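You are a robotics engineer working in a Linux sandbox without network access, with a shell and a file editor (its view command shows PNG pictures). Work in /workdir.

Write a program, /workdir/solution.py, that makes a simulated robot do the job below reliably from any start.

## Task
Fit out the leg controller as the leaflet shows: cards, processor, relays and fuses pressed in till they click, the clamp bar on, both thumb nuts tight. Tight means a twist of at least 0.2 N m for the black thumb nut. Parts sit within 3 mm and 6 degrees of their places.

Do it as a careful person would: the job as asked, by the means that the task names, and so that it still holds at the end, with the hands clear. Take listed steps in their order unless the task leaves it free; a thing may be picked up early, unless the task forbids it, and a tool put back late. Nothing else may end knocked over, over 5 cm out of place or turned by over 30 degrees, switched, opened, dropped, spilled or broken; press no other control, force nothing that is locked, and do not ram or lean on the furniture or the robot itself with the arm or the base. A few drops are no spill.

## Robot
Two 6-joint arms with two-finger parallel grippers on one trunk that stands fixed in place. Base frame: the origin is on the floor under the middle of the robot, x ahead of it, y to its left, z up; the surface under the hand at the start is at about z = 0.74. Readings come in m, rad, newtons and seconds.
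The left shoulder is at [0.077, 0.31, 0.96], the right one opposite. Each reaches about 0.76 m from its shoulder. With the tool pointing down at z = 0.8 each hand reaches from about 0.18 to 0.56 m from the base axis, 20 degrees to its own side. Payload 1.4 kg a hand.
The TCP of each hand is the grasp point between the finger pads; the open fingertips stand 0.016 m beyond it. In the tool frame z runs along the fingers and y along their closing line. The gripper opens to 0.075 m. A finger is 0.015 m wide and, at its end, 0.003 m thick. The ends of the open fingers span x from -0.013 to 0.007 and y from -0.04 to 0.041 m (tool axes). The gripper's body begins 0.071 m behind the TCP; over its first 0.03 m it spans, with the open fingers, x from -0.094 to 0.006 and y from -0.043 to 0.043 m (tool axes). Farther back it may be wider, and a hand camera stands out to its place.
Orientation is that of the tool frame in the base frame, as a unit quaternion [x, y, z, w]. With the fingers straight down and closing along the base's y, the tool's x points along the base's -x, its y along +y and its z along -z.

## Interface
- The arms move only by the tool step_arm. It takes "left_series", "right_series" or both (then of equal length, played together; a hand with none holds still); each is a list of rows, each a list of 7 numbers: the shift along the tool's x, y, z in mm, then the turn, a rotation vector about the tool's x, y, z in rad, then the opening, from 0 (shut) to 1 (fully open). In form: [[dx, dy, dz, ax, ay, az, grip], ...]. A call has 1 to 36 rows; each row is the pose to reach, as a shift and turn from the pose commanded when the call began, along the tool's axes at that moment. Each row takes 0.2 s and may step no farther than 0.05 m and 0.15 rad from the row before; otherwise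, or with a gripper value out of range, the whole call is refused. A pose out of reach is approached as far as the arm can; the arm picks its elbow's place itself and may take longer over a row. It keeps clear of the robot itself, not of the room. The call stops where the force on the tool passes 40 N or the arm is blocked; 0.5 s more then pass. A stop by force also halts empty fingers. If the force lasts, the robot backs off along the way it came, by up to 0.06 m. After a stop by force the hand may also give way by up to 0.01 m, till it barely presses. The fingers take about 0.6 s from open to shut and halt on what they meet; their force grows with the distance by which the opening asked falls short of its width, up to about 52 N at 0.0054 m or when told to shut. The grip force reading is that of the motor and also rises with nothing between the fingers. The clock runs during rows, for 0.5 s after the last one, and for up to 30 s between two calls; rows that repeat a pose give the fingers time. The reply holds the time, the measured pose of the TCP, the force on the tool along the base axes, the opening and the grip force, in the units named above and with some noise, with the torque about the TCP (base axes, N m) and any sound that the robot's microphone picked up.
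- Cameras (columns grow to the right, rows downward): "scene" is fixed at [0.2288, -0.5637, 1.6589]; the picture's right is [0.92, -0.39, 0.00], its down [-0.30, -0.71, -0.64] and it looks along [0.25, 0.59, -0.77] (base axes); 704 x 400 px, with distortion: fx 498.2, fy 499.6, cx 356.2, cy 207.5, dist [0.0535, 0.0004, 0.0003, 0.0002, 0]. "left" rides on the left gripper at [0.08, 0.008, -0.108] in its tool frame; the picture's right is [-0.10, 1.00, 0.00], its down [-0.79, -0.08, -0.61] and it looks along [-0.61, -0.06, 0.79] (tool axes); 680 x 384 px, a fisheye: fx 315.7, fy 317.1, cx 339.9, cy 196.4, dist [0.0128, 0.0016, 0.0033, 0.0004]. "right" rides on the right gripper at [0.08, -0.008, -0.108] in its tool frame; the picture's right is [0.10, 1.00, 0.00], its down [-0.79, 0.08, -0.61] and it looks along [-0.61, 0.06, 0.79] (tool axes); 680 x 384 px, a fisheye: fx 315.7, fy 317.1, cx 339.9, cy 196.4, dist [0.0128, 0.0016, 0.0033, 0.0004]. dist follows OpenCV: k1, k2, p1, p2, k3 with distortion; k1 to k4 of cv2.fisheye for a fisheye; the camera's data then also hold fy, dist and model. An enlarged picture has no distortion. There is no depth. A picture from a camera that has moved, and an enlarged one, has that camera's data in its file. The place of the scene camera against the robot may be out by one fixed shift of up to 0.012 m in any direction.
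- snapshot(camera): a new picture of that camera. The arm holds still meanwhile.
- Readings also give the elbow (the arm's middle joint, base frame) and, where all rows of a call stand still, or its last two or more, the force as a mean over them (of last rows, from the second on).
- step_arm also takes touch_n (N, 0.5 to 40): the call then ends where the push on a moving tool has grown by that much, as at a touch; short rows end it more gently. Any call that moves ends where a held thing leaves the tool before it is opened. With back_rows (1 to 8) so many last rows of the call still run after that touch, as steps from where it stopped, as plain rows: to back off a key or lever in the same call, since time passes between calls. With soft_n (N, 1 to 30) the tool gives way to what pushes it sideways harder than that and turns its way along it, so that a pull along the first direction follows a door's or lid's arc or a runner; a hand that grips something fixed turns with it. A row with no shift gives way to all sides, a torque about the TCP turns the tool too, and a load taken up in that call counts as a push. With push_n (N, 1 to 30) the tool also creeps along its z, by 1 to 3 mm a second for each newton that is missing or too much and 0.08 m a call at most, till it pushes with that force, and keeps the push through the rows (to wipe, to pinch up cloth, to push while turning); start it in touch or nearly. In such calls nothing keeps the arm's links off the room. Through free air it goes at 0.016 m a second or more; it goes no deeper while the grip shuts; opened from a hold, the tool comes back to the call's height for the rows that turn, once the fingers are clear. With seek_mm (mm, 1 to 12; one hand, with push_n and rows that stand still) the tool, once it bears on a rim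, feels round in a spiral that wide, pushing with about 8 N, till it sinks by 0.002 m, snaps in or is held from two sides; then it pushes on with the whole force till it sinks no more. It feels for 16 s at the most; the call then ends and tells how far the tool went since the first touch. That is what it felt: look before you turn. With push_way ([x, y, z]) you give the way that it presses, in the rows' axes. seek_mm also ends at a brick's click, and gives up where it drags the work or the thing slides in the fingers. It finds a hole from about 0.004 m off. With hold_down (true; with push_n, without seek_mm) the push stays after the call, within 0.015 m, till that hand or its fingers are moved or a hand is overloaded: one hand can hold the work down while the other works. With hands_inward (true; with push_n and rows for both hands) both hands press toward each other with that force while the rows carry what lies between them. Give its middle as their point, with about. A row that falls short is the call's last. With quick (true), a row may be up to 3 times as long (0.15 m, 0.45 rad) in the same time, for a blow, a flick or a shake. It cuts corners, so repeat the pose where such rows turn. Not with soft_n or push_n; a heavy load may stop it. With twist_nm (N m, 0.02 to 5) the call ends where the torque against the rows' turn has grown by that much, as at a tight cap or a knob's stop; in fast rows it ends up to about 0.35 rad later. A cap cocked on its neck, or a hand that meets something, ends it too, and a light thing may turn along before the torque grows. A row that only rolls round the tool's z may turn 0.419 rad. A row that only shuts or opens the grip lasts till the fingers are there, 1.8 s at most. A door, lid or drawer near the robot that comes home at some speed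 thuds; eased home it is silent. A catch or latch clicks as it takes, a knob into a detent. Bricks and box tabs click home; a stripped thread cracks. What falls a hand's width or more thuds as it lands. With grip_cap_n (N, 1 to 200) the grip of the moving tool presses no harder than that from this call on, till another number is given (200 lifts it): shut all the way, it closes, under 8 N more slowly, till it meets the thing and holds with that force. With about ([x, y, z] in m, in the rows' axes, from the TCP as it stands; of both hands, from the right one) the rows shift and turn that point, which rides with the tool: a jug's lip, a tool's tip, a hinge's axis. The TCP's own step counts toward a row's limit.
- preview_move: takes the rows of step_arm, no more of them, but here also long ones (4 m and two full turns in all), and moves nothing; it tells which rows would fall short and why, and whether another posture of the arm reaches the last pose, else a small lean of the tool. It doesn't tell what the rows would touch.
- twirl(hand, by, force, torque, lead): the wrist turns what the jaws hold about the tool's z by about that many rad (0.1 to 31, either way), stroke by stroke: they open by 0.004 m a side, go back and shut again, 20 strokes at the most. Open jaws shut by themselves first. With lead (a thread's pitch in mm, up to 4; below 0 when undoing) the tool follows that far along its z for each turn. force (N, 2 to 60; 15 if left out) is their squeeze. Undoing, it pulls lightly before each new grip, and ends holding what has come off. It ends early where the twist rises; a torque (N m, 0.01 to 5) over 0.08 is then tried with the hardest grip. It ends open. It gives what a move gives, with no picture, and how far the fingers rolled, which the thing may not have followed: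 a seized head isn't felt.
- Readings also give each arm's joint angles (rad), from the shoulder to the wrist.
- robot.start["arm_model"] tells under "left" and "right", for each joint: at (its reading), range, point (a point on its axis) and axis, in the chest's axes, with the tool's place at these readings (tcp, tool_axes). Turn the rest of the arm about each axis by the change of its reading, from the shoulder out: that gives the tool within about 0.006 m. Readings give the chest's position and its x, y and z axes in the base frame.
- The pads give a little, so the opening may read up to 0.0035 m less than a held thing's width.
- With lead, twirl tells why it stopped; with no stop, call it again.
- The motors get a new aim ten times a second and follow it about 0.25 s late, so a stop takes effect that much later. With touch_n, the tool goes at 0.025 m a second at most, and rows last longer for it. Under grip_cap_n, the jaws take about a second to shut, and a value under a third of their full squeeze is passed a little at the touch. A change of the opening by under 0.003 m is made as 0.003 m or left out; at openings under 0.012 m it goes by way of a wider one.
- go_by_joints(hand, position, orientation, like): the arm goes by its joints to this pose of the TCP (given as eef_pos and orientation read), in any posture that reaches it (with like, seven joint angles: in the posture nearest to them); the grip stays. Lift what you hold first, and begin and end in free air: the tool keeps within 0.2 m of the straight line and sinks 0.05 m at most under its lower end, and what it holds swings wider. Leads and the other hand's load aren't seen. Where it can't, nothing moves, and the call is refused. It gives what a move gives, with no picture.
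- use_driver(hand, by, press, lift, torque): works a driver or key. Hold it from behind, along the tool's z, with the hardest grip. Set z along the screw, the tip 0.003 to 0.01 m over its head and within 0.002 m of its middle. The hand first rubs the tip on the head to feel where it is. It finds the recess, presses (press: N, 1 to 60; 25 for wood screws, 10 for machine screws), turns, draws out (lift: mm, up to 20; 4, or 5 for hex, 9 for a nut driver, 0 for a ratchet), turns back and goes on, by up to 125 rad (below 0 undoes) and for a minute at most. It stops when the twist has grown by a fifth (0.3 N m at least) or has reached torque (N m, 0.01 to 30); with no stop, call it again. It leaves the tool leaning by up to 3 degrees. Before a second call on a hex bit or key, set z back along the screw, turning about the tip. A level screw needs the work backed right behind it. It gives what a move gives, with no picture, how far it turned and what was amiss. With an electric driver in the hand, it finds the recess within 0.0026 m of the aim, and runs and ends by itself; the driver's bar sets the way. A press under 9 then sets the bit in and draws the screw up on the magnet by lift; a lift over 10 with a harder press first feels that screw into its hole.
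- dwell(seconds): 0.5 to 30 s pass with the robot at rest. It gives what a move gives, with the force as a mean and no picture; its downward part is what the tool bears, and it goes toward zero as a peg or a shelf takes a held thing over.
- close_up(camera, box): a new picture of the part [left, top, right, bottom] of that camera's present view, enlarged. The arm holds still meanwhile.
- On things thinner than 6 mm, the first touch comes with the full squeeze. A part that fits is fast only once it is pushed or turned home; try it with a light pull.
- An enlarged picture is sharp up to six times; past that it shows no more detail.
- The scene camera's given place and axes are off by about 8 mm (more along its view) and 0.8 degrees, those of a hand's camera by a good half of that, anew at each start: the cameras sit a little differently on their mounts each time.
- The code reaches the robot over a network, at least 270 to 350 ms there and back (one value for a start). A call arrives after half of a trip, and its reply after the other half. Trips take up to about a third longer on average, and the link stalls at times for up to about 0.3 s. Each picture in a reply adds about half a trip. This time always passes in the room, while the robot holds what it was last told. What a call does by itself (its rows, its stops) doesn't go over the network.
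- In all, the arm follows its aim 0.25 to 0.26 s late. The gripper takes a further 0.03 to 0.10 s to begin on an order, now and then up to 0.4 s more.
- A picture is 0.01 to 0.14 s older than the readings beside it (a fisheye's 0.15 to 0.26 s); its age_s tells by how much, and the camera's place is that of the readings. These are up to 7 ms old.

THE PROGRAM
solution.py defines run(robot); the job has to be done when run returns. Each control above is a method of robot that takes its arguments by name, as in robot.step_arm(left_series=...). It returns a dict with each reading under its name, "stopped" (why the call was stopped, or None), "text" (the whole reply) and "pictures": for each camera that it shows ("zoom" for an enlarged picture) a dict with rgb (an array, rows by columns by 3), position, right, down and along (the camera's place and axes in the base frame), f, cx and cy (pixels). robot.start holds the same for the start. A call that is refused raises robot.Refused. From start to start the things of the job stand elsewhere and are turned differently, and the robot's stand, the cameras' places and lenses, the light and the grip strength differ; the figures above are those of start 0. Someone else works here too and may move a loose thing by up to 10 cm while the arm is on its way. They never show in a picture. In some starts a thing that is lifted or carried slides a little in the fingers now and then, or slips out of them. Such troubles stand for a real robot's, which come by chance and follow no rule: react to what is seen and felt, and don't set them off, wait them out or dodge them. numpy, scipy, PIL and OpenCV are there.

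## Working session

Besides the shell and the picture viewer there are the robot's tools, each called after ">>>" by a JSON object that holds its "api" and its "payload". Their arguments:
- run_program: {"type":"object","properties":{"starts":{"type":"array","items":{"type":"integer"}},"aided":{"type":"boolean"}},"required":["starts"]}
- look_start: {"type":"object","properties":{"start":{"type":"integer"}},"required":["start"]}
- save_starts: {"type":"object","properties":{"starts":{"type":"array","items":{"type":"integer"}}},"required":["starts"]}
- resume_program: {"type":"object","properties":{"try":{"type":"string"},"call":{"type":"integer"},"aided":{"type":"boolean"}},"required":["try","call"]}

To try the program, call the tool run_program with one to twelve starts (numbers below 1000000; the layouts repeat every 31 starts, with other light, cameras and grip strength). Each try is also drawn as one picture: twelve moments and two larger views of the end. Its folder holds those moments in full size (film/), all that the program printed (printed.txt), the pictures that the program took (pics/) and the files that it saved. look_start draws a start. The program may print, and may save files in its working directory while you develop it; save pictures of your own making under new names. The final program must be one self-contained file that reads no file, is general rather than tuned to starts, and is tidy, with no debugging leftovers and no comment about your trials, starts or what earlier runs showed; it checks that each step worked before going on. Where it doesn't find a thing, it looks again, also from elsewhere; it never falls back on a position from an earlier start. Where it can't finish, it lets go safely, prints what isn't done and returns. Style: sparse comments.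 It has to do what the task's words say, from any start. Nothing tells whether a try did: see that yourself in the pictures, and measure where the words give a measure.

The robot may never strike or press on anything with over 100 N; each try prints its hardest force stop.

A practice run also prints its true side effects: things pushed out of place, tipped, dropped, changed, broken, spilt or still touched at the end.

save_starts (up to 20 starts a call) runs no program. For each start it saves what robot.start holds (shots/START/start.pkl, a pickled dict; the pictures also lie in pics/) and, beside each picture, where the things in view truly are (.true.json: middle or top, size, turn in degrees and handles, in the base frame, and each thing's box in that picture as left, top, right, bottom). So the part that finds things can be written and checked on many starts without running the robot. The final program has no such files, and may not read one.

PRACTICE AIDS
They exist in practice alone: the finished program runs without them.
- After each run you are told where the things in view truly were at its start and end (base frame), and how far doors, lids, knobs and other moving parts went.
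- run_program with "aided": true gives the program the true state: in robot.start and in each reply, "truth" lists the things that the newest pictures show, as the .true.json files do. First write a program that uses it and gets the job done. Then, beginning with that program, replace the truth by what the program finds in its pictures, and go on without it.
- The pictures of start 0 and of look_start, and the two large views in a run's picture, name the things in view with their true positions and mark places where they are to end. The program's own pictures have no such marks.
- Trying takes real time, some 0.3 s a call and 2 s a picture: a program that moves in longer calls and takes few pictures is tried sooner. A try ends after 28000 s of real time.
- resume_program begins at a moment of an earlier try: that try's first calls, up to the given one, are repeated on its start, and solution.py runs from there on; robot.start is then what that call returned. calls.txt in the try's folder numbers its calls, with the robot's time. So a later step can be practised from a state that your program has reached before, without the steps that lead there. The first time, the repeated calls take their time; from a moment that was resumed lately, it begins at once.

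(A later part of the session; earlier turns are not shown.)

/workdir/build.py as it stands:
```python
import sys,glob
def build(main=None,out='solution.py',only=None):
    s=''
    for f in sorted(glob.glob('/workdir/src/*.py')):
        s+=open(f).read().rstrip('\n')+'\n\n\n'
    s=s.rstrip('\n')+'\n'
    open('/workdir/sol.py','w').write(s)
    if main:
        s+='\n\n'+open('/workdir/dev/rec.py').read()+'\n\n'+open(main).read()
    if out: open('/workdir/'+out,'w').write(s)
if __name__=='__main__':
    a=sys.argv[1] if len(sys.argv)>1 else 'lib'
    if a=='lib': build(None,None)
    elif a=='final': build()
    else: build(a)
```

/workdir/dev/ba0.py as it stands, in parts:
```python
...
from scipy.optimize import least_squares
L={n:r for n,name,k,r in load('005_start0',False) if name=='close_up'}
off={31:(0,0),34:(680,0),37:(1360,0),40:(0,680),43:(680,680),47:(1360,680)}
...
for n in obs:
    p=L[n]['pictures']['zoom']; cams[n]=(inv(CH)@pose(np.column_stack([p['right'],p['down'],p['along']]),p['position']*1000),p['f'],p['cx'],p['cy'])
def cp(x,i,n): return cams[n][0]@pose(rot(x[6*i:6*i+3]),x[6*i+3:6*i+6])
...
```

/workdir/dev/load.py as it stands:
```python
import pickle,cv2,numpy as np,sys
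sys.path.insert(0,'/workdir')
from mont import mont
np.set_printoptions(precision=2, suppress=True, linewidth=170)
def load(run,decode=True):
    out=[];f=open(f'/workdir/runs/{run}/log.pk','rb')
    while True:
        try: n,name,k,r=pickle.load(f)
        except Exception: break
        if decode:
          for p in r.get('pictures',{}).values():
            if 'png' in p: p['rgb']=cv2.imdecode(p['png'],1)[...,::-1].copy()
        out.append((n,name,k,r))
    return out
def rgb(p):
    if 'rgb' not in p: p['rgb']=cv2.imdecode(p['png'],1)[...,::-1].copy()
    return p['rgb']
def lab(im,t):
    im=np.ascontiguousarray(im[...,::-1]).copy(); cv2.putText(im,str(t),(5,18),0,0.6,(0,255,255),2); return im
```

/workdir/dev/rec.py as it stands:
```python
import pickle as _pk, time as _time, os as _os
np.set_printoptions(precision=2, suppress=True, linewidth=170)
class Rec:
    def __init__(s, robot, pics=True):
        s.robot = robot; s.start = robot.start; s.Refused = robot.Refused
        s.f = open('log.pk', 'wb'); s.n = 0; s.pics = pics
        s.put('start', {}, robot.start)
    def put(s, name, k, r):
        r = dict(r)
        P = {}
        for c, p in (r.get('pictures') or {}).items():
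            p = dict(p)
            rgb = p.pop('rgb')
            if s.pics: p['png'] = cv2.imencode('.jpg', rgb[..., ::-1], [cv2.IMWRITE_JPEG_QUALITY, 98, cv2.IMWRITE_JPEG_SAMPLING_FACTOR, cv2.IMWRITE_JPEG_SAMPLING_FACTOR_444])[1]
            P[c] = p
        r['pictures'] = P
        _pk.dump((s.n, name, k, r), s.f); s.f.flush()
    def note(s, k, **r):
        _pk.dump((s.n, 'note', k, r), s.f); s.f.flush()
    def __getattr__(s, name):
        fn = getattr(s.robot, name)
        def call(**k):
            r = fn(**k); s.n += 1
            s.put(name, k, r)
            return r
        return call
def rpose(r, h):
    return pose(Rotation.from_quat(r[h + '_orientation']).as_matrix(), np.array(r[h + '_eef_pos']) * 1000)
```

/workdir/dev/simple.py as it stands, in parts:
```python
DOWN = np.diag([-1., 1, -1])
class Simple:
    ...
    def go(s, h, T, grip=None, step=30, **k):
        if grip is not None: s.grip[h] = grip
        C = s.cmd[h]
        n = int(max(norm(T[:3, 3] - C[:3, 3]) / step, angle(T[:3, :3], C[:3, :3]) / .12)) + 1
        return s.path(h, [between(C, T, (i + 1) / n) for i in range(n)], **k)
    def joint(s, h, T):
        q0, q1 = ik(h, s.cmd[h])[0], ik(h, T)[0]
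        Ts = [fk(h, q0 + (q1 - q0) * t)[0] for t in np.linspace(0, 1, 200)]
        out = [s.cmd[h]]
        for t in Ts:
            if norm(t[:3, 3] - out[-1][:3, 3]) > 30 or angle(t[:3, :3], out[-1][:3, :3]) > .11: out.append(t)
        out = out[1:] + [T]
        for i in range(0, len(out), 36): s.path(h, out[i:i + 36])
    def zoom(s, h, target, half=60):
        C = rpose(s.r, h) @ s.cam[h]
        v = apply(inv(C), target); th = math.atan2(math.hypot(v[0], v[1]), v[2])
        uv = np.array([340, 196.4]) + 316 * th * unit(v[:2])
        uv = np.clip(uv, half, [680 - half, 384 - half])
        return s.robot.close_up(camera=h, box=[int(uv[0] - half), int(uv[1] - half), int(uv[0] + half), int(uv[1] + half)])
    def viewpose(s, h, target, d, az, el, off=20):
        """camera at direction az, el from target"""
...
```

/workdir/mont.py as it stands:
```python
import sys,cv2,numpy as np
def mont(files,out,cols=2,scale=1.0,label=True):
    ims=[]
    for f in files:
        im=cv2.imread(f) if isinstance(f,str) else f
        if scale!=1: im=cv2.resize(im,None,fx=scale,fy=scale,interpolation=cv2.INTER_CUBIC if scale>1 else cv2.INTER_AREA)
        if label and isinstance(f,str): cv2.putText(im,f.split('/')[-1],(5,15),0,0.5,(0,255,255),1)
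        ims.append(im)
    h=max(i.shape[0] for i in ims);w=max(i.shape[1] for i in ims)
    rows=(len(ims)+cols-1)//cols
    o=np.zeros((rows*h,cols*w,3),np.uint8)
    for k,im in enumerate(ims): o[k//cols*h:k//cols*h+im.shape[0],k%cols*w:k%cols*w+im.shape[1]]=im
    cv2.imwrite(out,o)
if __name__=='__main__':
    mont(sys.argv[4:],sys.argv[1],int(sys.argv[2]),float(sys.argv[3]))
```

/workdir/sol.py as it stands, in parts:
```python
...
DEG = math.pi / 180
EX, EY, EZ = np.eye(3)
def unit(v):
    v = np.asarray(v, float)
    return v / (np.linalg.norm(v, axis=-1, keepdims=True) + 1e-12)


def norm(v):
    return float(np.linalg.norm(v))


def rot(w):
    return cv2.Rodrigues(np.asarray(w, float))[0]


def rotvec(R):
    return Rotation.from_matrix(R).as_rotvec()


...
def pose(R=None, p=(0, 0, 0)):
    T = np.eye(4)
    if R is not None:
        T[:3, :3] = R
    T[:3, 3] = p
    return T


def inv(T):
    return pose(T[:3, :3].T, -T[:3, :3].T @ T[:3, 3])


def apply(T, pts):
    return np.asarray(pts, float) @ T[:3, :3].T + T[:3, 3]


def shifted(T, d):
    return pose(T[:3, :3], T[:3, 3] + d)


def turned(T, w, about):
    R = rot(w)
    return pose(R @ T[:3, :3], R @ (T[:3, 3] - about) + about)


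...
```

```bash
cd /workdir; cat > src/20_model.py <<'E'
# ---------------------------------------------------------------- solid models

MATERIALS = ['purple', 'red', 'orange', 'yellow', 'green', 'blue', 'gold', 'metal', 'black',
             'white', 'cream', 'pcb', 'mat', 'grey', 'slot', 'brass', 'finger']
MAT = {name: i for i, name in enumerate(MATERIALS)}
NOTHING = len(MATERIALS)


class Solid:
    """A convex body between two polygons; `soft` is the radius its edges are rounded by."""

    def __init__(self, low, high, material, soft=0.0, smooth=False, weight=1.0):
        n = len(low)
        self.verts = np.vstack([low, high]).astype(float)
        self.material, self.soft, self.weight = MAT[material], soft, weight
        i = np.arange(n)
        j = (i + 1) % n
        v = self.verts
        normals = unit(np.vstack([np.cross(v[j + n] - v[i], v[i + n] - v[j]),
                                  np.cross(v[i] - v[0], v[j] - v[0]).sum(0),
                                  np.cross(v[i + n] - v[n], v[j + n] - v[n]).sum(0)]))
        on = np.vstack([(v[i] + v[j] + v[i + n] + v[j + n]) / 4, v[:n].mean(0), v[n:].mean(0)])
        self.normals = normals * np.sign((normals * (on - v.mean(0))).sum(1))[:, None]
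        self.offsets = (self.normals * on).sum(1) + soft
        self.edges = np.vstack([np.c_[i, j, i, i * 0 + n], np.c_[i + n, j + n, i, i * 0 + n + 1],
                                np.c_[j, j + n, i, j]])
        self.sharp = np.r_[np.full(2 * n, soft == 0), np.full(n, soft == 0 and not smooth)]


def box(x, y, z, material, soft=0.0, weight=1.0):
    (x0, x1), (y0, y1), (z0, z1) = [(min(a) + soft, max(a) - soft) for a in (x, y, z)]
    ring = [(x0, y0), (x1, y0), (x1, y1), (x0, y1)]
    return Solid([(*c, z0) for c in ring], [(*c, z1) for c in ring], material, soft, weight=weight)


def span(middle, width):
    return middle - width / 2, middle + width / 2


def slit(x, y, z, weight=1.0):
    return box(x, y, (z - 0.02, z + 0.02), 'slot', weight=weight)


def rod(centre, radius, ends, material, axis=2, sides=16, phase=0.0, weight=1.0):
    a = phase + np.arange(sides) * 2 * math.pi / sides
    smooth = sides > 8
    ring = np.array(centre) + radius * (1 + smooth * 3.3 / sides ** 2) * np.c_[np.cos(a), np.sin(a)]
    low, high = [np.insert(ring, axis, e, axis=1) for e in ends]
    return Solid(low, high, material, smooth=smooth, weight=weight)


class Model:
    def __init__(self, solids):
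        self.solids = solids
        first_vert = np.cumsum([0] + [len(s.verts) for s in solids])
        self.first_face = np.cumsum([0] + [len(s.normals) for s in solids])[:-1]
        self.verts = np.vstack([s.verts for s in solids])
        self.normals = np.vstack([s.normals for s in solids])
        self.offsets = np.concatenate([s.offsets for s in solids])
        self.edges = np.vstack([s.edges + [v, v, f, f]
                                for s, v, f in zip(solids, first_vert, self.first_face)])
        self.sharp = np.concatenate([s.sharp for s in solids])
        self.owner = np.concatenate([np.full(len(s.edges), i) for i, s in enumerate(solids)])
        self.material = np.array([s.material for s in solids])
        self.soft = np.array([s.soft for s in solids])
        self.weight = np.array([s.weight for s in solids])
        self.low = np.array([s.verts.min(0) - s.soft for s in solids])
        self.high = np.array([s.verts.max(0) + s.soft for s in solids])
        self.odd = [i for i, s in enumerate(solids)
                    if len(s.normals) != 6 or np.abs(s.normals).max(1).min() < 0.99999]
        self.centre = (self.low.min(0) + self.high.max(0)) / 2
        self.radius = norm(self.high.max(0) - self.centre)

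    def cast(self, origin, rays):
        """Depth and solid index of the first hit of each ray (inf and -1 for a miss)."""
        depth, index = np.full(len(rays), np.inf), np.full(len(rays), -1)
        to = self.centre - origin
        near = np.flatnonzero(to @ to - (rays @ to) ** 2 / (rays * rays).sum(1) < self.radius ** 2)
        if not len(near):
            return depth, index
        d = rays[near]
        over = (1 / np.where(np.abs(d) < 1e-9, 1e-9, d)).astype(np.float32)
        enter, leave = np.float32(0), np.float32(1e9)
        for k in range(3):
            a = over[:, k, None] * (self.low[:, k] - origin[k]).astype(np.float32)
            b = over[:, k, None] * (self.high[:, k] - origin[k]).astype(np.float32)
            enter, leave = np.maximum(enter, np.minimum(a, b)), np.minimum(leave, np.maximum(a, b))
        enter[enter > leave] = np.inf
        for i in self.odd:
            some = np.flatnonzero(enter[:, i] < np.inf)
            if len(some):
                s = self.solids[i]
                slope = d[some] @ s.normals.T + 1e-12
                t = (s.offsets - s.normals @ origin) / slope
                first = np.where(slope < 0, t, 0).max(1)
                enter[some, i] = np.where(first <= np.where(slope > 0, t, 1e9).min(1), first, np.inf)
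        best = enter.argmin(1)
        depth[near] = enter[np.arange(len(near)), best]
        index[near] = np.where(depth[near] < np.inf, best, -1)
        return depth, index

    def distance(self, pts):
        """A lower bound of the distance from each point to the model; negative inside."""
        out = pts @ self.normals.T - self.offsets
        return np.maximum.reduceat(out, self.first_face, axis=1).min(1)


def cast_all(things, origin, rays):
    """First hits among (model, pose) pairs: depth, material, thing and solid."""
    n = len(rays)
    depth, material = np.full(n, np.inf), np.full(n, NOTHING)
    thing, solid = np.full(n, -1), np.full(n, -1)
    for k, (model, T) in enumerate(things):
        d, i = model.cast((origin - T[:3, 3]) @ T[:3, :3], rays @ T[:3, :3])
        nearer = d < depth
        depth[nearer], material[nearer] = d[nearer], model.material[i[nearer]]
        thing[nearer], solid[nearer] = k, i[nearer]
    return depth, material, thing, solid
E
cat > src/30_vision.py <<'E'
# ---------------------------------------------------------------- pictures and pose fitting

def step(x, a, b):
    return np.clip((x - a) / (b - a), 0, 1)


def colour_table():
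    """How well each of 32^3 white-balanced colours suits each material."""
    g = np.arange(32, dtype=np.float32) * 8 + 4
    rgb = np.stack(np.meshgrid(g, g, g, indexing='ij'), -1).reshape(1, -1, 3)
    h, s, v = cv2.cvtColor(rgb, cv2.COLOR_RGB2HSV)[0].T

    def hue(lo, hi, fade=8):
        return step(np.abs((h - (lo + hi) / 2 + 180) % 360 - 180), (hi - lo) / 2 + fade, (hi - lo) / 2)

    lit = step(v, 14, 30)
    dull = np.maximum(step(s, 0.5, 0.35), step(v, 45, 25))
    fits = dict(
        purple=hue(255, 305) * step(s, 0.2, 0.35) * lit,
        red=hue(340, 367, 6) * step(s, 0.35, 0.5) * lit,
        orange=hue(15, 30, 5) * step(s, 0.58, 0.72) * lit,
        yellow=hue(42, 60, 5) * step(s, 0.55, 0.7) * step(v, 40, 70),
        green=hue(105, 142) * step(s, 0.4, 0.55) * step(v, 25, 45),
        blue=hue(210, 238) * step(s, 0.38, 0.52) * lit,
        gold=hue(28, 60) * step(s, 0.3, 0.5) * lit,
        metal=step(s, 0.6, 0.4),
        black=step(v, 115, 75) * dull,
        white=step(s, 0.35, 0.2) * step(v, 50, 100),
        cream=step(s, 0.4, 0.25) * step(v, 50, 100),
        pcb=hue(115, 170, 12) * step(s, 0.15, 0.35),
        mat=hue(95, 180, 20) * step(s, 0.05, 0.12) * step(s, 0.55, 0.4),
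        grey=np.maximum(hue(185, 250, 20), step(s, 0.15, 0.05)) * step(s, 0.5, 0.36) * step(v, 30, 60),
        slot=step(v, 170, 100),
        brass=hue(25, 110, 15) * step(s, 0.3, 0.5),
        finger=step(v, 130, 90) * dull)
    return np.array([fits[m] for m in MATERIALS] + [np.ones_like(v)], np.float32)


COLOURS = colour_table()
DISTINCT = np.isin(np.arange(NOTHING + 1), [MAT[m] for m in (
    'purple', 'red', 'orange', 'yellow', 'green', 'blue', 'black', 'pcb', 'mat', 'finger')])


def colour_index(rgb):
    q = np.clip(rgb, 0, 255).astype(np.int32) >> 3
    return q[..., 0] << 10 | q[..., 1] << 5 | q[..., 2]


class View:
    """An undistorted picture with its camera's pose T; `screens` are things that ride with it."""

    def __init__(self, picture, T, gain=(1, 1, 1), screens=()):
        self.levels = [picture['rgb'].astype(np.float32) * np.float32(gain)]
        self.f, self.c = picture['f'], np.array([picture['cx'], picture['cy']])
        self.size = np.array(picture['rgb'].shape[1::-1])
        self.T, self.screens = T, list(screens)

    def level(self, k):
        while len(self.levels) <= k:
            self.levels.append(cv2.pyrDown(self.levels[-1]))
        return self.levels[k]

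    def project(self, pts):
        v = (pts - self.T[:3, 3]) @ self.T[:3, :3]
        depth = np.maximum(v[..., 2], 1.0)
        return v[..., :2] / depth[..., None] * self.f + self.c, depth

    def rays(self, uv):
        xy = (uv - self.c) / self.f
        return xy @ self.T[:3, :2].T + self.T[:3, 2]

    def inside(self, uv, margin=0):
        return ((uv >= margin) & (uv <= self.size - 1 - margin)).all(-1)

    def sample(self, uv, k=0):
        m = (uv / 2 ** k).astype(np.float32)
        return cv2.remap(self.level(k), m[..., 0], m[..., 1], cv2.INTER_LINEAR,
                         borderMode=cv2.BORDER_REPLICATE)

    def mask(self, material, k=0):
        return COLOURS[MAT[material]][colour_index(self.level(k))]

    def cast(self, things, uv):
        near = [(m, self.T @ T) for m, T in self.screens]
        return cast_all(list(things) + near, self.T[:3, 3], self.rays(uv))


class Outline:
    """Points on the visible edges of a posed model, with the material on either side."""

    def __init__(self, view, model, T, others=(), count=300, side=1.2):
        self.view = view
        facing = model.normals @ ((view.T[:3, 3] - T[:3, 3]) @ T[:3, :3]) > model.offsets - 1e-9
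        e = model.edges
        fa, fb = facing[e[:, 2]], facing[e[:, 3]]
        uv, depth = view.project(apply(T, model.verts))
        a, b = uv[e[:, 0]], uv[e[:, 1]]
        length = np.linalg.norm(b - a, axis=1)
        shown = ((fa != fb) | (fa & fb & model.sharp)) & (length > 0.5) & (model.weight[model.owner] > 0)
        shown &= (np.minimum(depth[e[:, 0]], depth[e[:, 1]]) > 15)
        shown &= (np.maximum(a, b) > 0).all(1) & (np.minimum(a, b) < view.size).all(1)
        ends = np.cumsum(np.where(shown, np.minimum(length, view.size.max()), 0))
        at = np.arange(0.5, ends[-1], max(3.0, ends[-1] / (2 * count)))
        k = np.searchsorted(ends, at)
        t = 0.04 + 0.92 * (ends[k] - at) / np.minimum(length[k], view.size.max())
        pts = model.verts[e[k, 0]] * t[:, None] + model.verts[e[k, 1]] * (1 - t[:, None])
        p, z = view.project(apply(T, pts))
        keep = view.inside(p, 4)
        k, t, pts, p, z = k[keep], t[keep], pts[keep], p[keep], z[keep]
        own = model.owner[k]
        normal = ((b - a) / (length[:, None] + 1e-9))[k, ::-1] * [1, -1]
        middle = view.project(apply(T, (model.low + model.high) / 2))[0]
        normal *= np.where(((p - middle[own]) * normal).sum(1) < 0, -1, 1)[:, None]
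        rim = model.soft[own] * view.f / z
        p = p + normal * rim[:, None]
        n = len(p)
        d, material, thing, solid = view.cast([(model, T)] + list(others),
                                              np.vstack([p - side * normal, p + side * normal]))
        slack = 0.5 + 2 * model.soft[own] + 4 * side * z / view.f
        crease = (fa & fb)[k]
        keep = (thing[:n] == 0) & (solid[:n] == own) & (d[n:] > z - slack)
        keep &= ~crease | ((thing[n:] == 0) & (solid[n:] == own))
        same = material[:n] == material[n:]
        keep &= ~(same & ~crease & (d[n:] < z + slack))
        self.edge, self.t, self.pts, self.normal, self.rim = k[keep], t[keep], pts[keep], normal[keep], rim[keep]
        self.inner, self.outer = material[:n][keep], material[n:][keep]
        self.weight = (model.weight[own] * np.where(same, 0.35, 1.0))[keep]

    def place(self, T):
        uv, depth = self.view.project(apply(T, self.pts))
        return uv + self.normal * self.rim[:, None], depth

    def search(self, T, k, reach):
        """Find the strongest fitting edges across each point, at pyramid level k."""
        uv = self.place(T)[0]
        s = np.arange(-reach - 3, reach + 4) * 2.0 ** k
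        line = uv[:, None] + self.normal[:, None] * s[None, :, None]
        across = self.normal[:, None, ::-1] * [1, -1] * 2.0 ** k
        c = sum(self.view.sample(line + across * a, k) for a in (-1.2, 0, 1.2)) / 3
        index = colour_index(c)
        inner = COLOURS[self.inner[:, None], index]
        outer = np.where(((self.outer == NOTHING) & DISTINCT[self.inner])[:, None], 1 - 0.9 * inner,
                         COLOURS[self.outer[:, None], index])
        d = c[:, 2:] - c[:, :-2]
        grey = d.mean(2, keepdims=True)
        g = np.sqrt(grey[..., 0] ** 2 + 2 * ((d - grey) ** 2).mean(2))
        dark = (self.outer == MAT['slot']) * 1.0 - (self.inner == MAT['slot'])
        mid, before, after = g[:, 2:-2], g[:, 1:-3], g[:, 3:-1]
        contrast = mid / (4 + 0.06 * c[:, 3:-3].mean(2))
        score = contrast ** 2 / (1 + contrast ** 2) * (mid >= before) * (mid > after)
        score *= dark[:, None] * grey[:, 2:-2, 0] <= 0
        score *= 0.03 + 0.97 * np.maximum(inner[:, 1:-5], inner[:, :-6] * 0.7)
        score *= 0.25 + 0.75 * np.maximum(outer[:, 5:-1], outer[:, 6:] * 0.7)
        shift = s[3:-3] + 2.0 ** k * 0.5 * (after - before) / np.maximum(2 * mid - before - after, 1e-6)
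        top = np.argsort(-score * (1 + 0.02 * np.log1p(contrast)), axis=1)[:, :3]
        rows = np.arange(len(uv))[:, None]
        self.score = score[rows, top]
        self.found = (uv * self.normal).sum(1)[:, None] + np.where(self.score > 0, shift[rows, top], 0)

    def match(self, T, sigma):
        """Each point's distance (px) to its likeliest edge, and how well that edge supports it."""
        uv, depth = self.place(T)
        r = self.found - (uv * self.normal).sum(1)[:, None]
        support = self.score * np.exp(-0.5 * (r / sigma) ** 2)
        best = support.argmax(1)
        rows = np.arange(len(r))
        return r[rows, best], support[rows, best], uv, depth

    def gradient(self, uv, depth):
        """Pixels along each normal per mm that the point moves."""
        view = self.view
        g = np.c_[self.normal, -((uv - view.c) / view.f * self.normal).sum(1)]
        return g @ view.T[:3, :3].T * (view.f / depth)[:, None]


class Fit:
    """A fitted pose; `info` is the information on a turn about `centre` and a shift."""

    def __init__(self, T, centre, quality=0.0, seen=0.0, info=None):
        self.T, self.centre, self.quality, self.seen = T, centre, quality, seen
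        self.info = np.zeros((6, 6)) if info is None else info


def stiffness(turn, shift):
    return np.diag(1 / np.r_[np.broadcast_to(turn, 3) * DEG, np.broadcast_to(shift, 3)] ** 2)


def fit_pose(model, T, views, others=(), error=3.0, prior=None, held=None, count=250, finest=0):
    """Align a model with the edges in the views, from a pose that is off by up to `error` mm.

    `prior` is a pose that the result is drawn to with the information matrix `held`.
    """
    prior = T if prior is None else prior
    held = stiffness(15, 15) if held is None else held
    scales = [v.f / v.project(apply(T, model.centre))[1] for v in views]
    while True:
        levels = [int(np.clip(round(math.log2(max(error * s, 1) / 5)), finest, 4)) for s in scales]
        last = error * max(scales) <= 4.5 * 2 ** finest
        outlines = []
        for view, k, s in zip(views, levels, scales):
            o = Outline(view, model, T, others, count if last else count * 2 // 3, 1.2 * 2 ** (0.7 * k))
            if len(o.pts) >= 4:
                reach = int(np.clip(error * s / 2 ** k + 1, 3, 16))
                o.search(T, k, reach)
                outlines.append((o, k, reach))
        if not outlines:
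            return Fit(T, apply(T, model.centre))
        for width in (0.6, 0.45, 0.3, 0.2, 0.2):
            centre = apply(T, model.centre)
            H, g = np.zeros((6, 6)), np.zeros(6)
            for o, k, reach in outlines:
                r, support, uv, depth = o.match(T, max(0.8, width * reach) * 2 ** k)
                push = o.gradient(uv, depth)
                J = np.c_[np.cross(apply(T, o.pts) - centre, push), push]
                w = support * o.weight * min(1.0, 60 / len(r)) / (0.5 * 2 ** k) ** 2
                H += J.T @ (J * w[:, None])
                g += J.T @ (r * w)
            away = np.r_[rotvec(prior[:3, :3] @ T[:3, :3].T), apply(prior, model.centre) - centre]
            d = np.linalg.solve(H + held, g + held @ away)
            T = shifted(turned(T, d[:3], centre), d[3:])
        if last:
            break
        error *= 0.5
    good = seen = 0.0
    for o, k, _ in outlines:
        good += (o.match(T, 1.2 * 2 ** k)[1] * o.weight).sum()
        seen += o.weight.sum()
    return Fit(T, apply(T, model.centre), good / seen, seen, H)
E
cat > dev/vis.py <<'E'
from dev.load import *
from sol import *
import sol
def campose(p): return pose(np.column_stack([p['right'],p['down'],p['along']]),np.array(p['position'])*1000)
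def ortho(T):
    u,s,v=np.linalg.svd(T[:3,:3]); return pose(u@v,T[:3,3])
def mkview(p,**k):
    rgb(p); return View(p,ortho(campose(p)),**k)
def rpose(r, h):
    return pose(Rotation.from_quat(r[h + '_orientation']).as_matrix(), np.array(r[h + '_eef_pos']) * 1000)
def draw(view,things,others=(),text='',scale=1,crop=None):
    im=np.clip(view.levels[0],0,255).astype(np.uint8)[...,::-1].copy()
    if scale!=1: im=cv2.resize(im,None,fx=scale,fy=scale,interpolation=cv2.INTER_CUBIC)
    for i,(m,T) in enumerate(things):
        o=Outline(view,m,T,list(others)+[t for j,t in enumerate(things) if j!=i],2500)
        if len(o.pts)<1: continue
        o.search(T,0,3); r,s,uv,_=o.match(T,1.2)
        for p,q in zip((uv+.5)*scale-.5,s):
            cv2.circle(im,(int(round(p[0]*16)),int(round(p[1]*16))),10,(0,255,255) if q>.3 else (255,0,255),-1,cv2.LINE_AA,4)
    if crop is not None:
        x0,y0,x1,y1=[int(c*scale) for c in crop]; im=im[max(y0,0):y1,max(x0,0):x1].copy()
    cv2.putText(im,str(text),(5,18),0,0.6,(0,0,0),4);cv2.putText(im,str(text),(5,18),0,0.6,(0,255,255),1)
    return im
def calibrate(build,P,items,free=None,iters=6,error0=4,prior=None,verbose=True,count=1200):
    """items: list of [view,T,others]; adjusts P and each T"""
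    names=[k for k in P if free is None or k in free]; P0=dict(P)
    for it in range(iters):
        m=build(P); dV=[];dS=[]
        for k in names:
            Q=dict(P);Q[k]+=.01; m2=build(Q); dV.append((m2.verts-m.verts)/.01); dS.append((m2.soft-m.soft)/.01)
        dV=np.array(dV);dS=np.array(dS); n=len(names); N=n+6*len(items)
        reach=max(3,int(error0*0.7**it))
        os=[]
        for it_ in items:
            o=Outline(it_[0],m,it_[1],it_[2],count); o.search(it_[1],0,reach); os.append(o)
        x=np.zeros(N)
        for sg in (.6*reach,.4*reach,.25*reach,max(.7,.15*reach)):
            H=np.zeros((N,N));g=np.zeros(N);tot=[]
            for i,((v,T,oth),o) in enumerate(zip(items,os)):
                uv,z=o.place(T); push=o.gradient(uv,z); e=m.edges[o.edge]
                dP=dV[:,e[:,0]]*o.t[None,:,None]+dV[:,e[:,1]]*(1-o.t[None,:,None])
                J=np.c_[(dP*(push@T[:3,:3])[None]).sum(2).T+dS[:,m.owner[o.edge]].T*(v.f/z)[:,None],np.cross(apply(T,o.pts)-apply(T,m.centre),push),push]
                idx=np.r_[np.arange(n),n+6*i+np.arange(6)]
                r=o.found-(uv*o.normal).sum(1)[:,None]; rr=r-(J@x[idx])[:,None]
                s=o.score*np.exp(-.5*(rr/sg)**2); b=s.argmax(1); a=np.arange(len(b)); w=s[a,b]*np.maximum(o.weight,.35)
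                H[np.ix_(idx,idx)]+=J.T@(J*w[:,None]); g[idx]+=J.T@(w*r[a,b]); tot.append((w.mean(),np.sqrt((w*rr[a,b]**2).sum()/w.sum())))
            H[np.arange(n),np.arange(n)]+=3; g[:n]+=3*np.array([P0[k]-P[k] for k in names])*.1
            H[np.arange(n,N),np.arange(n,N)]+=np.tile([300,300,300,.1,.1,.1],len(items))
            x=np.linalg.solve(H,g)
        for k,d in zip(names,x): P[k]+=d
        for i,it_ in enumerate(items):
            d=x[n+6*i:n+6*i+6]; it_[1]=shifted(turned(it_[1],d[:3],apply(it_[1],m.centre)),d[3:])
        if verbose: print(it,np.mean(tot,0),np.abs(x[:n]).max())
    sd=np.sqrt(np.diag(np.linalg.inv(H)))[:n]
    if verbose: print(', '.join(f'{k}={P[k]:.2f}'+('?' if s>.15 else '') for k,s in zip(names,sd)))
    return P
E
cat > dev/cal_ch.py <<'E'
from dev.vis import *
import time
P=dict(pcbx=118,pcby=73,pcbz=23.6,pcbt=1.6,cs0=-52.5,csd=35,csy=40.5,csw=14,csl=48,csz=34,slw=2,sl0=22,sl1=33,sl2=35.5,sl3=59,
 px=98,py=40.5,pr=6,pz=70,sr=3,sz=90,
 f0=-102,fd=26,fy=-38,fw=12,fl=34,fz=36,fsw=1.6,fsa=4,fsb=12.5,
 h1=7,h2=29,hw=5,h1a=-62,h1b=-22,h2a=-62,h2b=-13,hz=32,
 r0=62,rd=34,ry=-38,rw=23,rl=32,rz=35,rsx=5,rsw=1.5,rsa=4.5,rsb=11,
 my=-62,ml=10,mw=12)
def build(P):
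    g=type('o',(),P);z=g.pcbz
    S=[box((-g.pcbx,g.pcbx),(-g.pcby,g.pcby),(z-g.pcbt,z),'pcb'),box((-120,120),(-75,75),(0,20),'metal',weight=0)]
    for i in range(4):
        x=g.cs0+g.csd*i
        S+=[box(span(x,g.csw),span(g.csy,g.csl),(z,g.csz),'white'),slit(span(x,g.slw),(g.sl0,g.sl1),g.csz),slit(span(x,g.slw),(g.sl2,g.sl3),g.csz)]
        x=g.f0+g.fd*i
        S+=[box(span(x,g.fw),span(g.fy,g.fl),(z,g.fz),'black')]+[slit(span(x,g.fsw),(g.fy+s*g.fsa,g.fy+s*g.fsb),g.fz) for s in(-1,1)]
        S+=[box(span(x,g.mw),span(g.my,g.ml),(z,z+.1),['yellow','green','orange','red'][i])]
    for s in(-1,1):
        S+=[rod((s*g.px,g.py),g.pr,(z,g.pz),'brass',sides=6),rod((s*g.px,g.py),g.sr,(g.pz,g.sz),'metal')]
    S+=[box(span(g.h1,g.hw),(g.h1a,g.h1b),(z,g.hz),'black'),box(span(g.h2,g.hw),(g.h2a,g.h2b),(z,g.hz),'black')]
    for i in range(2):
        x=g.r0+g.rd*i
        S+=[box(span(x,g.rw),span(g.ry,g.rl),(z,g.rz),'cream')]+[slit(span(x+t*g.rsx,g.rsw),(g.ry+s*g.rsa,g.ry+s*g.rsb),g.rz) for s in(-1,1) for t in(-1,1)]
    return Model(S)
if __name__=='__main__':
  items=[];m=build(P);ims=[];meta=[]
  for run,ns,CH in [('005_start0',range(25,66),pose(rot(EZ*34*DEG),[470,54,740])),('005_start18',range(25,63),pose(rot(EZ*-90*DEG),[520,50,740]))]:
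    for n,name,k,r in load(run,False):
        if name=='close_up' and n in ns:
            v=mkview(r['pictures']['zoom']);t=time.time()
            best=None
            for d in [(0,0),(1,0),(-1,0),(0,1),(0,-1),(1,1),(-1,-1),(1,-1),(-1,1)]:
                f=fit_pose(m,shifted(CH,np.array([*d,0])*16),[v],error=20,count=500,finest=1)
                if best is None or f.quality>best.quality: best=f
            f=best
            D=CH@inv(f.T)@v.T
            print(run,n,k['camera'],round(f.quality,2),round(time.time()-t,2),D[:3,3]-v.T[:3,3],rotvec(D[:3,:3]@v.T[:3,:3].T)/DEG)
            if f.quality>.25: items.append([v,f.T,[]]);meta.append((run,n,k['camera'],CH))
  calibrate(build,P,items,free=[k for k in P if k not in('pcbx','pcbz','csy','f0')],iters=9,error0=9)
  m=build(P)
  pickle.dump((P,[(mt,it[0].T,it[1]) for mt,it in zip(meta,items)]),open('tmp/ch.pk','wb'))
  mont([draw(v,[(m,T)]) for v,T,_ in items[:24:4]],'tmp/a.png',3)
E
python3 build.py; time python3 -m dev.cal_ch
```

```text
005_start0 25 left 0.48 0.16 [ 25.39 -12.57  -1.58] [ 4.86  2.89 -5.13]
005_start0 28 left 0.54 0.14 [ 9.04 22.27  2.75] [ 2.75  3.58 -6.29]
005_start0 31 left 0.5 0.14 [10.54 11.8  -7.93] [ 2.13  0.89 -5.46]
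005_start0 34 left 0.48 0.15 [17.57  0.8  -2.36] [ 2.98  0.5  -4.98]
005_start0 37 left 0.62 0.16 [-6.54  8.88 -6.2 ] [ 3.63  4.   -5.54]
005_start0 40 left 0.55 0.16 [21.63 10.55 17.56] [ 6.78  3.58 -4.  ]
005_start0 43 left 0.53 0.17 [14.54  9.97 -8.08] [ 3.88  1.01 -5.13]
005_start0 47 right 0.4 0.17 [ -3.72 -12.17  -1.18] [ 2.75 -0.9  -1.75]
005_start0 50 right 0.53 0.16 [-5.65  6.74 -2.81] [ 1.85 -0.77 -1.38]
005_start0 53 right 0.58 0.15 [-8.53 -3.98 -7.48] [ 1.91 -0.37 -1.81]
005_start0 56 right 0.62 0.16 [-7.84 -5.42 -3.24] [ 1.05 -0.87 -1.76]
005_start0 59 right 0.46 0.16 [-5.75 13.19 -4.68] [ 0.62 -1.83 -1.48]
005_start0 62 right 0.6 0.15 [-7.32  4.07 -4.22] [ 2.7   0.07 -1.72]
005_start0 65 right 0.59 0.16 [-7.89 -0.55 -4.94] [ 2.63  0.11 -0.81]
005_start18 25 left 0.46 0.16 [10.09 -0.42 -1.54] [ 2.42  2.86 -2.59]
005_start18 28 left 0.59 0.16 [0.93 8.4  0.55] [ 2.04  1.73 -2.85]
005_start18 31 left 0.54 0.15 [6.21 7.32 0.21] [ 1.08  1.07 -2.69]
005_start18 34 left 0.5 0.15 [7.05 1.92 0.78] [ 1.6   1.52 -2.77]
005_start18 37 left 0.64 0.14 [-1.83  6.24 -2.44] [ 2.37  2.47 -2.65]
005_start18 40 left 0.53 0.14 [12.55  8.19  5.68] [ 3.36  2.53 -2.48]
005_start18 43 left 0.59 0.14 [5.91 7.66 0.07] [ 1.1   1.25 -2.46]
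005_start18 47 right 0.47 0.15 [5.63 2.54 2.3 ] [ 0.87 -0.28  1.25]
005_start18 50 right 0.61 0.15 [-14.25  -2.27   0.87] [ 2.66 -1.03  2.4 ]
005_start18 53 right 0.66 0.15 [ 3.32 -4.86 -0.1 ] [ 0.32 -0.77  1.78]
005_start18 56 right 0.62 0.14 [5.28 1.49 2.54] [ 0.37 -1.54  2.05]
005_start18 59 right 0.58 0.15 [-11.58  -3.37  -2.72] [1.81 0.13 2.03]
005_start18 62 right 0.58 0.14 [-3.7  -6.07 -7.65] [ 1.2  -1.57  2.51]
0 [0.58 0.49] 3.8959305918154095
1 [0.61 0.28] 1.9118781829597746
2 [0.61 0.19] 0.20113728826728178
3 [0.61 0.19] 0.1113729060777712
4 [0.62 0.19] 0.06762553509137736
5 [0.61 0.19] 0.1036237324456634
6 [0.62 0.19] 0.2165554758854368
7 [0.61 0.19] 0.04956779132160983
8 [0.61 0.19] 0.037206666058755646
pcby=72.95, pcbt=1.44, cs0=-54.01, csd=36.03, csw=14.13, csl=45.17, csz=32.70, slw=1.89, sl0=22.83, sl1=35.10, sl2=38.83, sl3=61.14, px=100.08, py=41.98, pr=6.37, pz=71.24, sr=2.89, sz=90.17, fd=26.01, fy=-38.08, fw=13.10, fl=34.05, fz=35.57, fsw=1.30, fsa=4.06, fsb=12.36, h1=7.08, h2=29.09, hw=6.09, h1a=-63.60, h1b=-22.56, h2a=-63.59, h2b=-12.56, hz=32.00, r0=62.10, rd=38.01, ry=-38.08, rw=25.16, rl=31.13, rz=34.59, rsx=6.00, rsw=1.33, rsa=4.71, rsb=11.32, my=-61.05, ml=7.20, mw=13.09
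real	0m15.137s
user	0m20.309s
sys	0m0.329s
```

View /workdir/tmp/a.png

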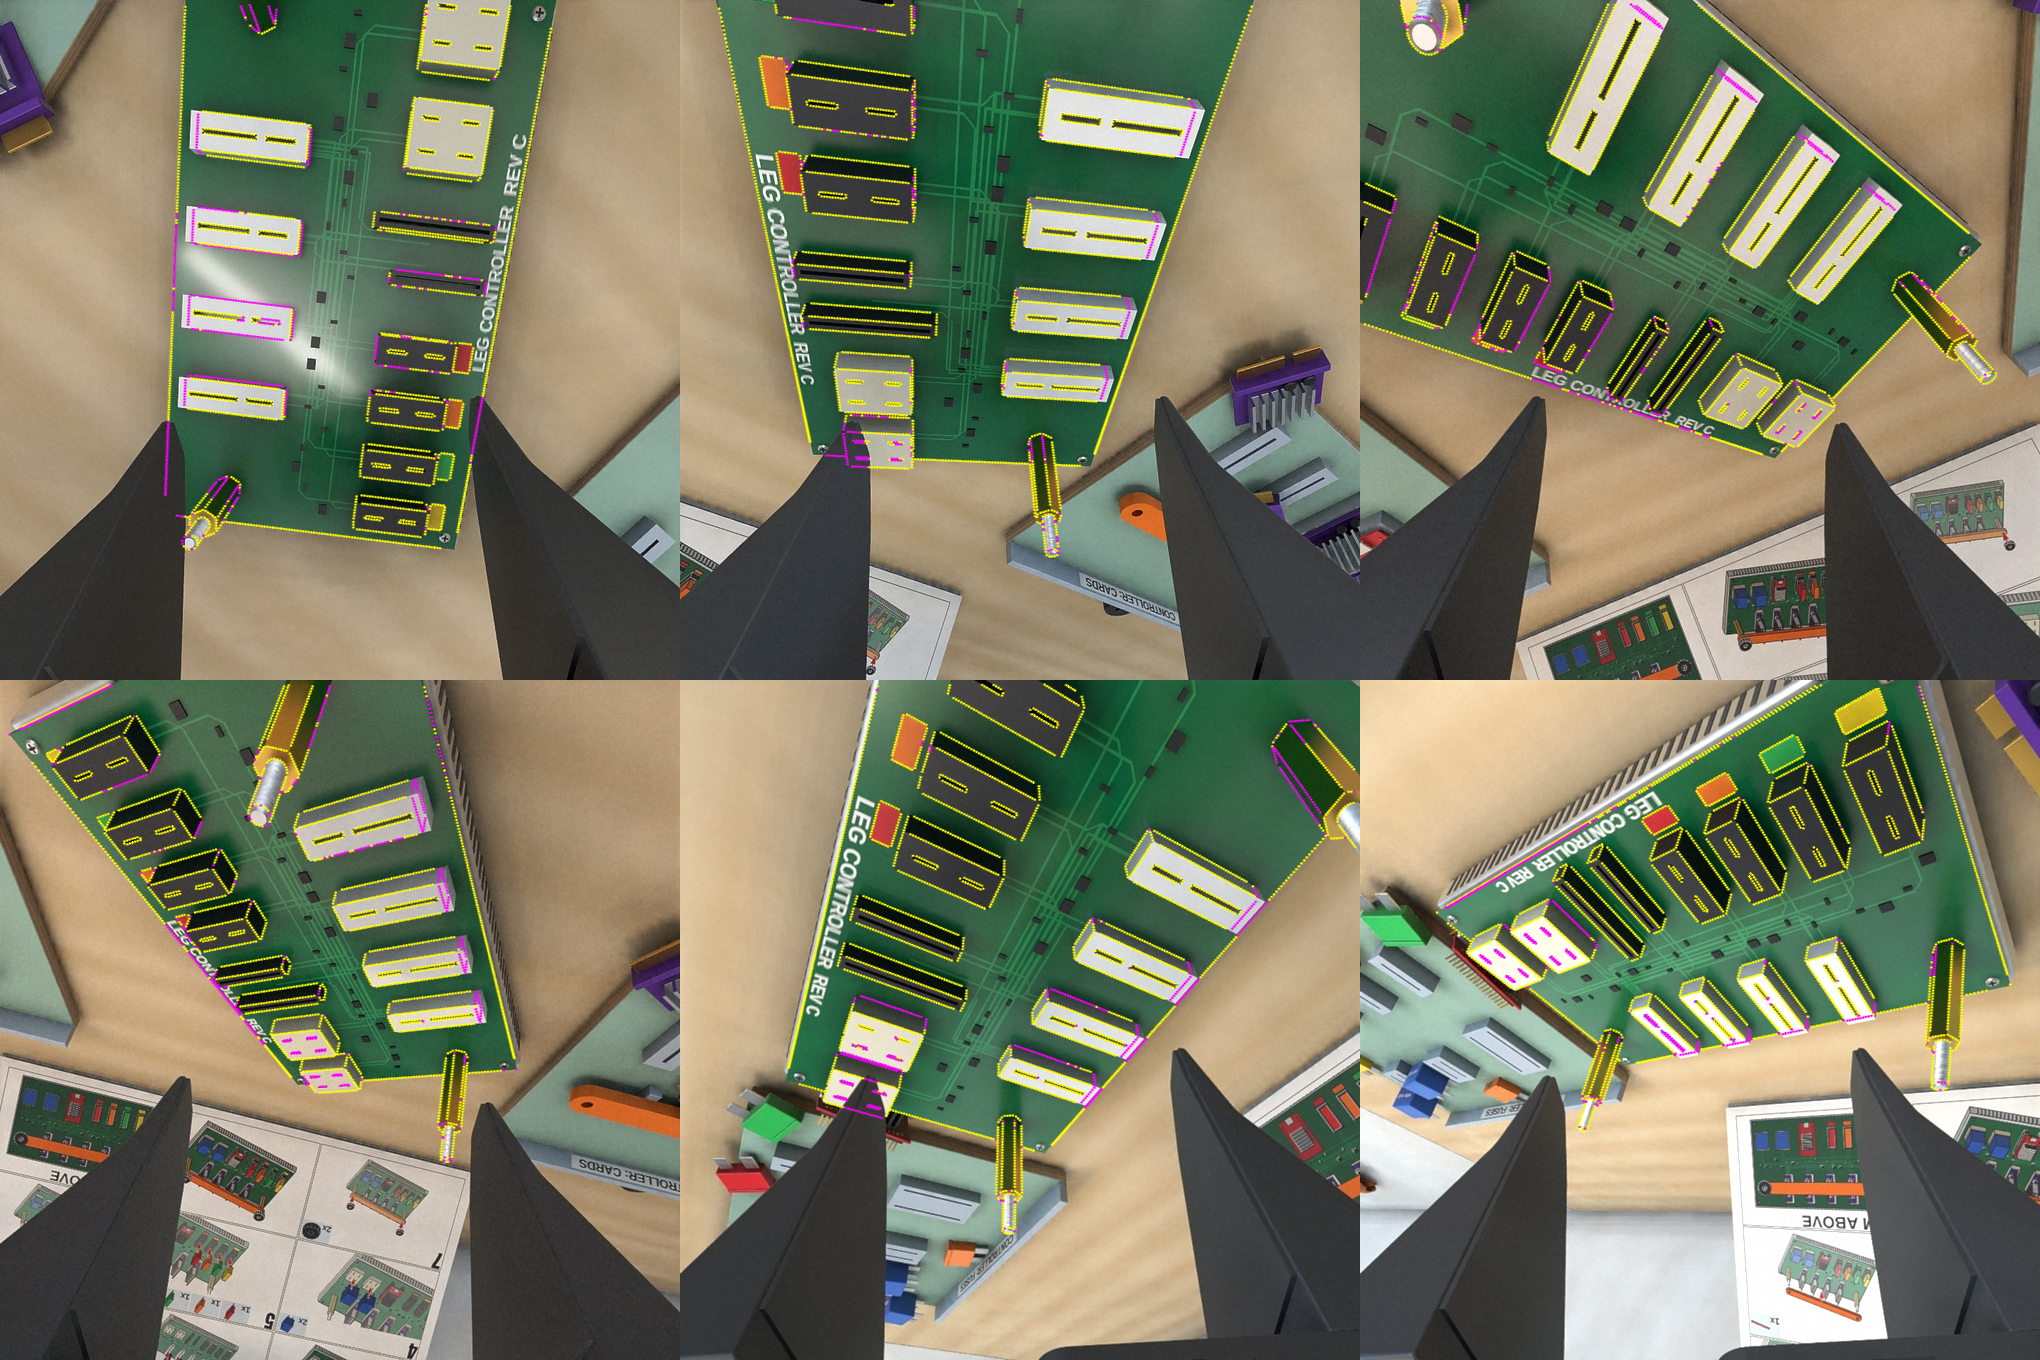

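```bash
cd /workdir; cat dev/simple.py > dev/m2.py; cat >> dev/m2.py <<'E'
def run(robot):
    robot = Rec(robot); S = Simple(robot)
    park = {h: pose(DOWN @ rot(EZ * sg * .8), [230, sg * 480, 980]) for h, sg in (('left', 1), ('right', -1))}
    for h in park: S.joint(h, park[h])
    r = robot.snapshot(camera='scene')
    T = {t['name'] + str(i): np.array(t['centre']) * 1000 for i, t in enumerate(r['truth'])}
    for h in park:
        for g in (1, .5, 0, 1):
            S.go(h, park[h], g)
            robot.close_up(camera=h, box=[150, 4, 530, 384])
    for k, p in T.items():
        if 'chassis' in k or 'board' in k or 'fuse' in k: continue
        if 'card' in k and p[2] > 770: continue
        h = 'left' if ('card' in k or 'nut' in k or 'bar' in k) else 'right'
        n = 0
        for az, el, d in [(180, 85, 230), (110, 45, 230), (250, 45, 230), (130, 55, 230), (230, 55, 230), (180, 45, 260)]:
            V = S.viewpose(h, p, d, az * DEG, el * DEG)
            if V is None or n >= 4: continue
            n += 1
            S.joint(h, V)
            robot.note(k)
            S.zoom(h, p, 160 if 'bar' in k else 70)
    for h in park: S.joint(h, park[h])
    for h, sg in (('left', 1), ('right', -1)):
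        p = np.array([530, 330 if h == 'left' else -230, 750.])
        for az, el, d in [(180, 80, 330), (140, 60, 300), (220, 60, 300), (180, 50, 300)]:
            V = S.viewpose(h, p, d, az * DEG, el * DEG)
            if V is None: continue
            S.joint(h, V); robot.note('board'); S.zoom(h, p, 170)
        S.joint(h, park[h])
E
python3 build.py dev/m2.py
```

```text
(no output)
```

>>> {"api": "run_program", "payload": {"starts": [8,12], "aided": true}}

```text
start 8: the program ran to its end; ended at 175 s after 89 calls; force stops 0; side effects: none; picture: runs/006_start8/film.png
truly, at the start (base frame, m): leg controller chassis middle [0.511, 0.059, 0.785], turned 160.0 degrees; orange clamp bar middle [0.523, 0.33, 0.763], turned -83.0 degrees; purple motor card middle [0.447, 0.403, 0.775], turned -83.0 degrees; purple motor card middle [0.454, 0.347, 0.775], turned -83.0 degrees; purple motor card middle [0.501, 0.274, 0.764], turned -173.0 degrees; purple motor card middle [0.467, 0.236, 0.775], turned -83.0 degrees; yellow blade fuse middle [0.462, -0.382, 0.744], turned -46.0 degrees; green blade fuse middle [0.51, -0.137, 0.755], turned 35.0 degrees; orange blade fuse middle [0.635, -0.369, 0.744], turned -165.0 degrees; red blade fuse middle [0.559, -0.092, 0.75], turned 89.0 degrees; blue power relay middle [0.516, -0.255, 0.762], turned -19.0 degrees; blue power relay middle [0.597, -0.094, 0.758], turned 90.0 degrees; red processor module middle [0.555, -0.158, 0.764], turned -90.0 degrees; black thumb nut middle [0.413, 0.464, 0.753], turned 18.0 degrees; black thumb nut middle [0.567, 0.318, 0.758], turned 3.0 degrees; motor card board middle [0.514, 0.329, 0.753], turned -83.0 degrees
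truly, at the end (base frame, m): leg controller chassis middle [0.511, 0.059, 0.785], turned 160.0 degrees; orange clamp bar middle [0.523, 0.33, 0.763], turned -83.0 degrees; purple motor card middle [0.447, 0.403, 0.775], turned -83.0 degrees; purple motor card middle [0.454, 0.347, 0.775], turned -83.0 degrees; purple motor card middle [0.501, 0.274, 0.764], turned -173.0 degrees; purple motor card middle [0.467, 0.236, 0.775], turned -83.0 degrees; yellow blade fuse middle [0.462, -0.382, 0.744], turned -46.0 degrees; green blade fuse middle [0.51, -0.137, 0.755], turned 35.0 degrees; orange blade fuse middle [0.635, -0.369, 0.744], turned -165.0 degrees; red blade fuse middle [0.559, -0.092, 0.75], turned 89.0 degrees; blue power relay middle [0.516, -0.255, 0.762], turned -19.0 degrees; blue power relay middle [0.597, -0.094, 0.758], turned 90.0 degrees; red processor module middle [0.555, -0.158, 0.764], turned -90.0 degrees; black thumb nut middle [0.413, 0.464, 0.753], turned 18.0 degrees; black thumb nut middle [0.567, 0.318, 0.758], turned 3.0 degrees; motor card board middle [0.514, 0.329, 0.753], turned -83.0 degrees

start 12: the program ran to its end; ended at 171 s after 85 calls; force stops 0; side effects: none; picture: runs/006_start12/film.png
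truly, at the start (base frame, m): leg controller chassis middle [0.534, 0.089, 0.785], turned 81.0 degrees; orange clamp bar middle [0.534, 0.382, 0.763], turned -90.0 degrees; purple motor card middle [0.468, 0.463, 0.775], turned -90.0 degrees; purple motor card middle [0.468, 0.407, 0.775], turned -90.0 degrees; purple motor card middle [0.398, 0.395, 0.749], turned 129.0 degrees; purple motor card middle [0.485, 0.297, 0.766], turned 88.0 degrees; yellow blade fuse middle [0.583, -0.148, 0.755], turned 48.0 degrees; green blade fuse middle [0.433, -0.085, 0.755], turned -117.0 degrees; orange blade fuse middle [0.507, -0.295, 0.755], turned -5.0 degrees; red blade fuse middle [0.47, -0.125, 0.755], turned -43.0 degrees; blue power relay middle [0.534, -0.217, 0.762], turned -51.0 degrees; blue power relay middle [0.594, -0.208, 0.762], turned 109.0 degrees; red processor module middle [0.555, -0.108, 0.764], turned -90.0 degrees; black thumb nut middle [0.595, 0.267, 0.758], turned 44.0 degrees; black thumb nut middle [0.593, 0.52, 0.753], turned 3.0 degrees; motor card board middle [0.526, 0.382, 0.753], turned -90.0 degrees
truly, at the end (base frame, m): leg controller chassis middle [0.534, 0.089, 0.785], turned 81.0 degrees; orange clamp bar middle [0.534, 0.382, 0.763], turned -90.0 degrees; purple motor card middle [0.468, 0.463, 0.775], turned -90.0 degrees; purple motor card middle [0.468, 0.407, 0.775], turned -90.0 degrees; purple motor card middle [0.398, 0.395, 0.749], turned 129.0 degrees; purple motor card middle [0.485, 0.297, 0.766], turned 88.0 degrees; yellow blade fuse middle [0.583, -0.148, 0.755], turned 48.0 degrees; green blade fuse middle [0.433, -0.085, 0.755], turned -117.0 degrees; orange blade fuse middle [0.507, -0.295, 0.755], turned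 -5.0 degrees; red blade fuse middle [0.47, -0.125, 0.755], turned -43.0 degrees; blue power relay middle [0.534, -0.217, 0.762], turned -51.0 degrees; blue power relay middle [0.594, -0.208, 0.762], turned 109.0 degrees; red processor module middle [0.555, -0.108, 0.764], turned -90.0 degrees; black thumb nut middle [0.595, 0.267, 0.758], turned 44.0 degrees; black thumb nut middle [0.593, 0.52, 0.753], turned 3.0 degrees; motor card board middle [0.526, 0.382, 0.753], turned -90.0 degrees
```

```bash
cd /workdir; cat >> dev/load.py <<'E'
def partviews(run):
    out=[];nm=None
    for n,name,k,r in load(run,False):
        if name=='note': nm=k
        elif name=='close_up' and nm: out.append((nm,n,r['pictures']['zoom'],r.get('truth')))
    return out
E
python3 -c "
from dev.load import *
ims=[]
for run in ['006_start8','006_start12']:
  for nm,n,p,_ in partviews(run):
    if 'bar' in nm or 'board' in nm: continue
    if run.endswith('12') and ('relay' in nm or 'proc' in nm): continue
    ims.append(lab(cv2.resize(rgb(p)[60:-60,60:-60],(340,340),interpolation=cv2.INTER_AREA),run[-2:]+':'+str(n)))
print(len(ims))
mont(ims,'tmp/a.png',6)
"
```

```text
28
```

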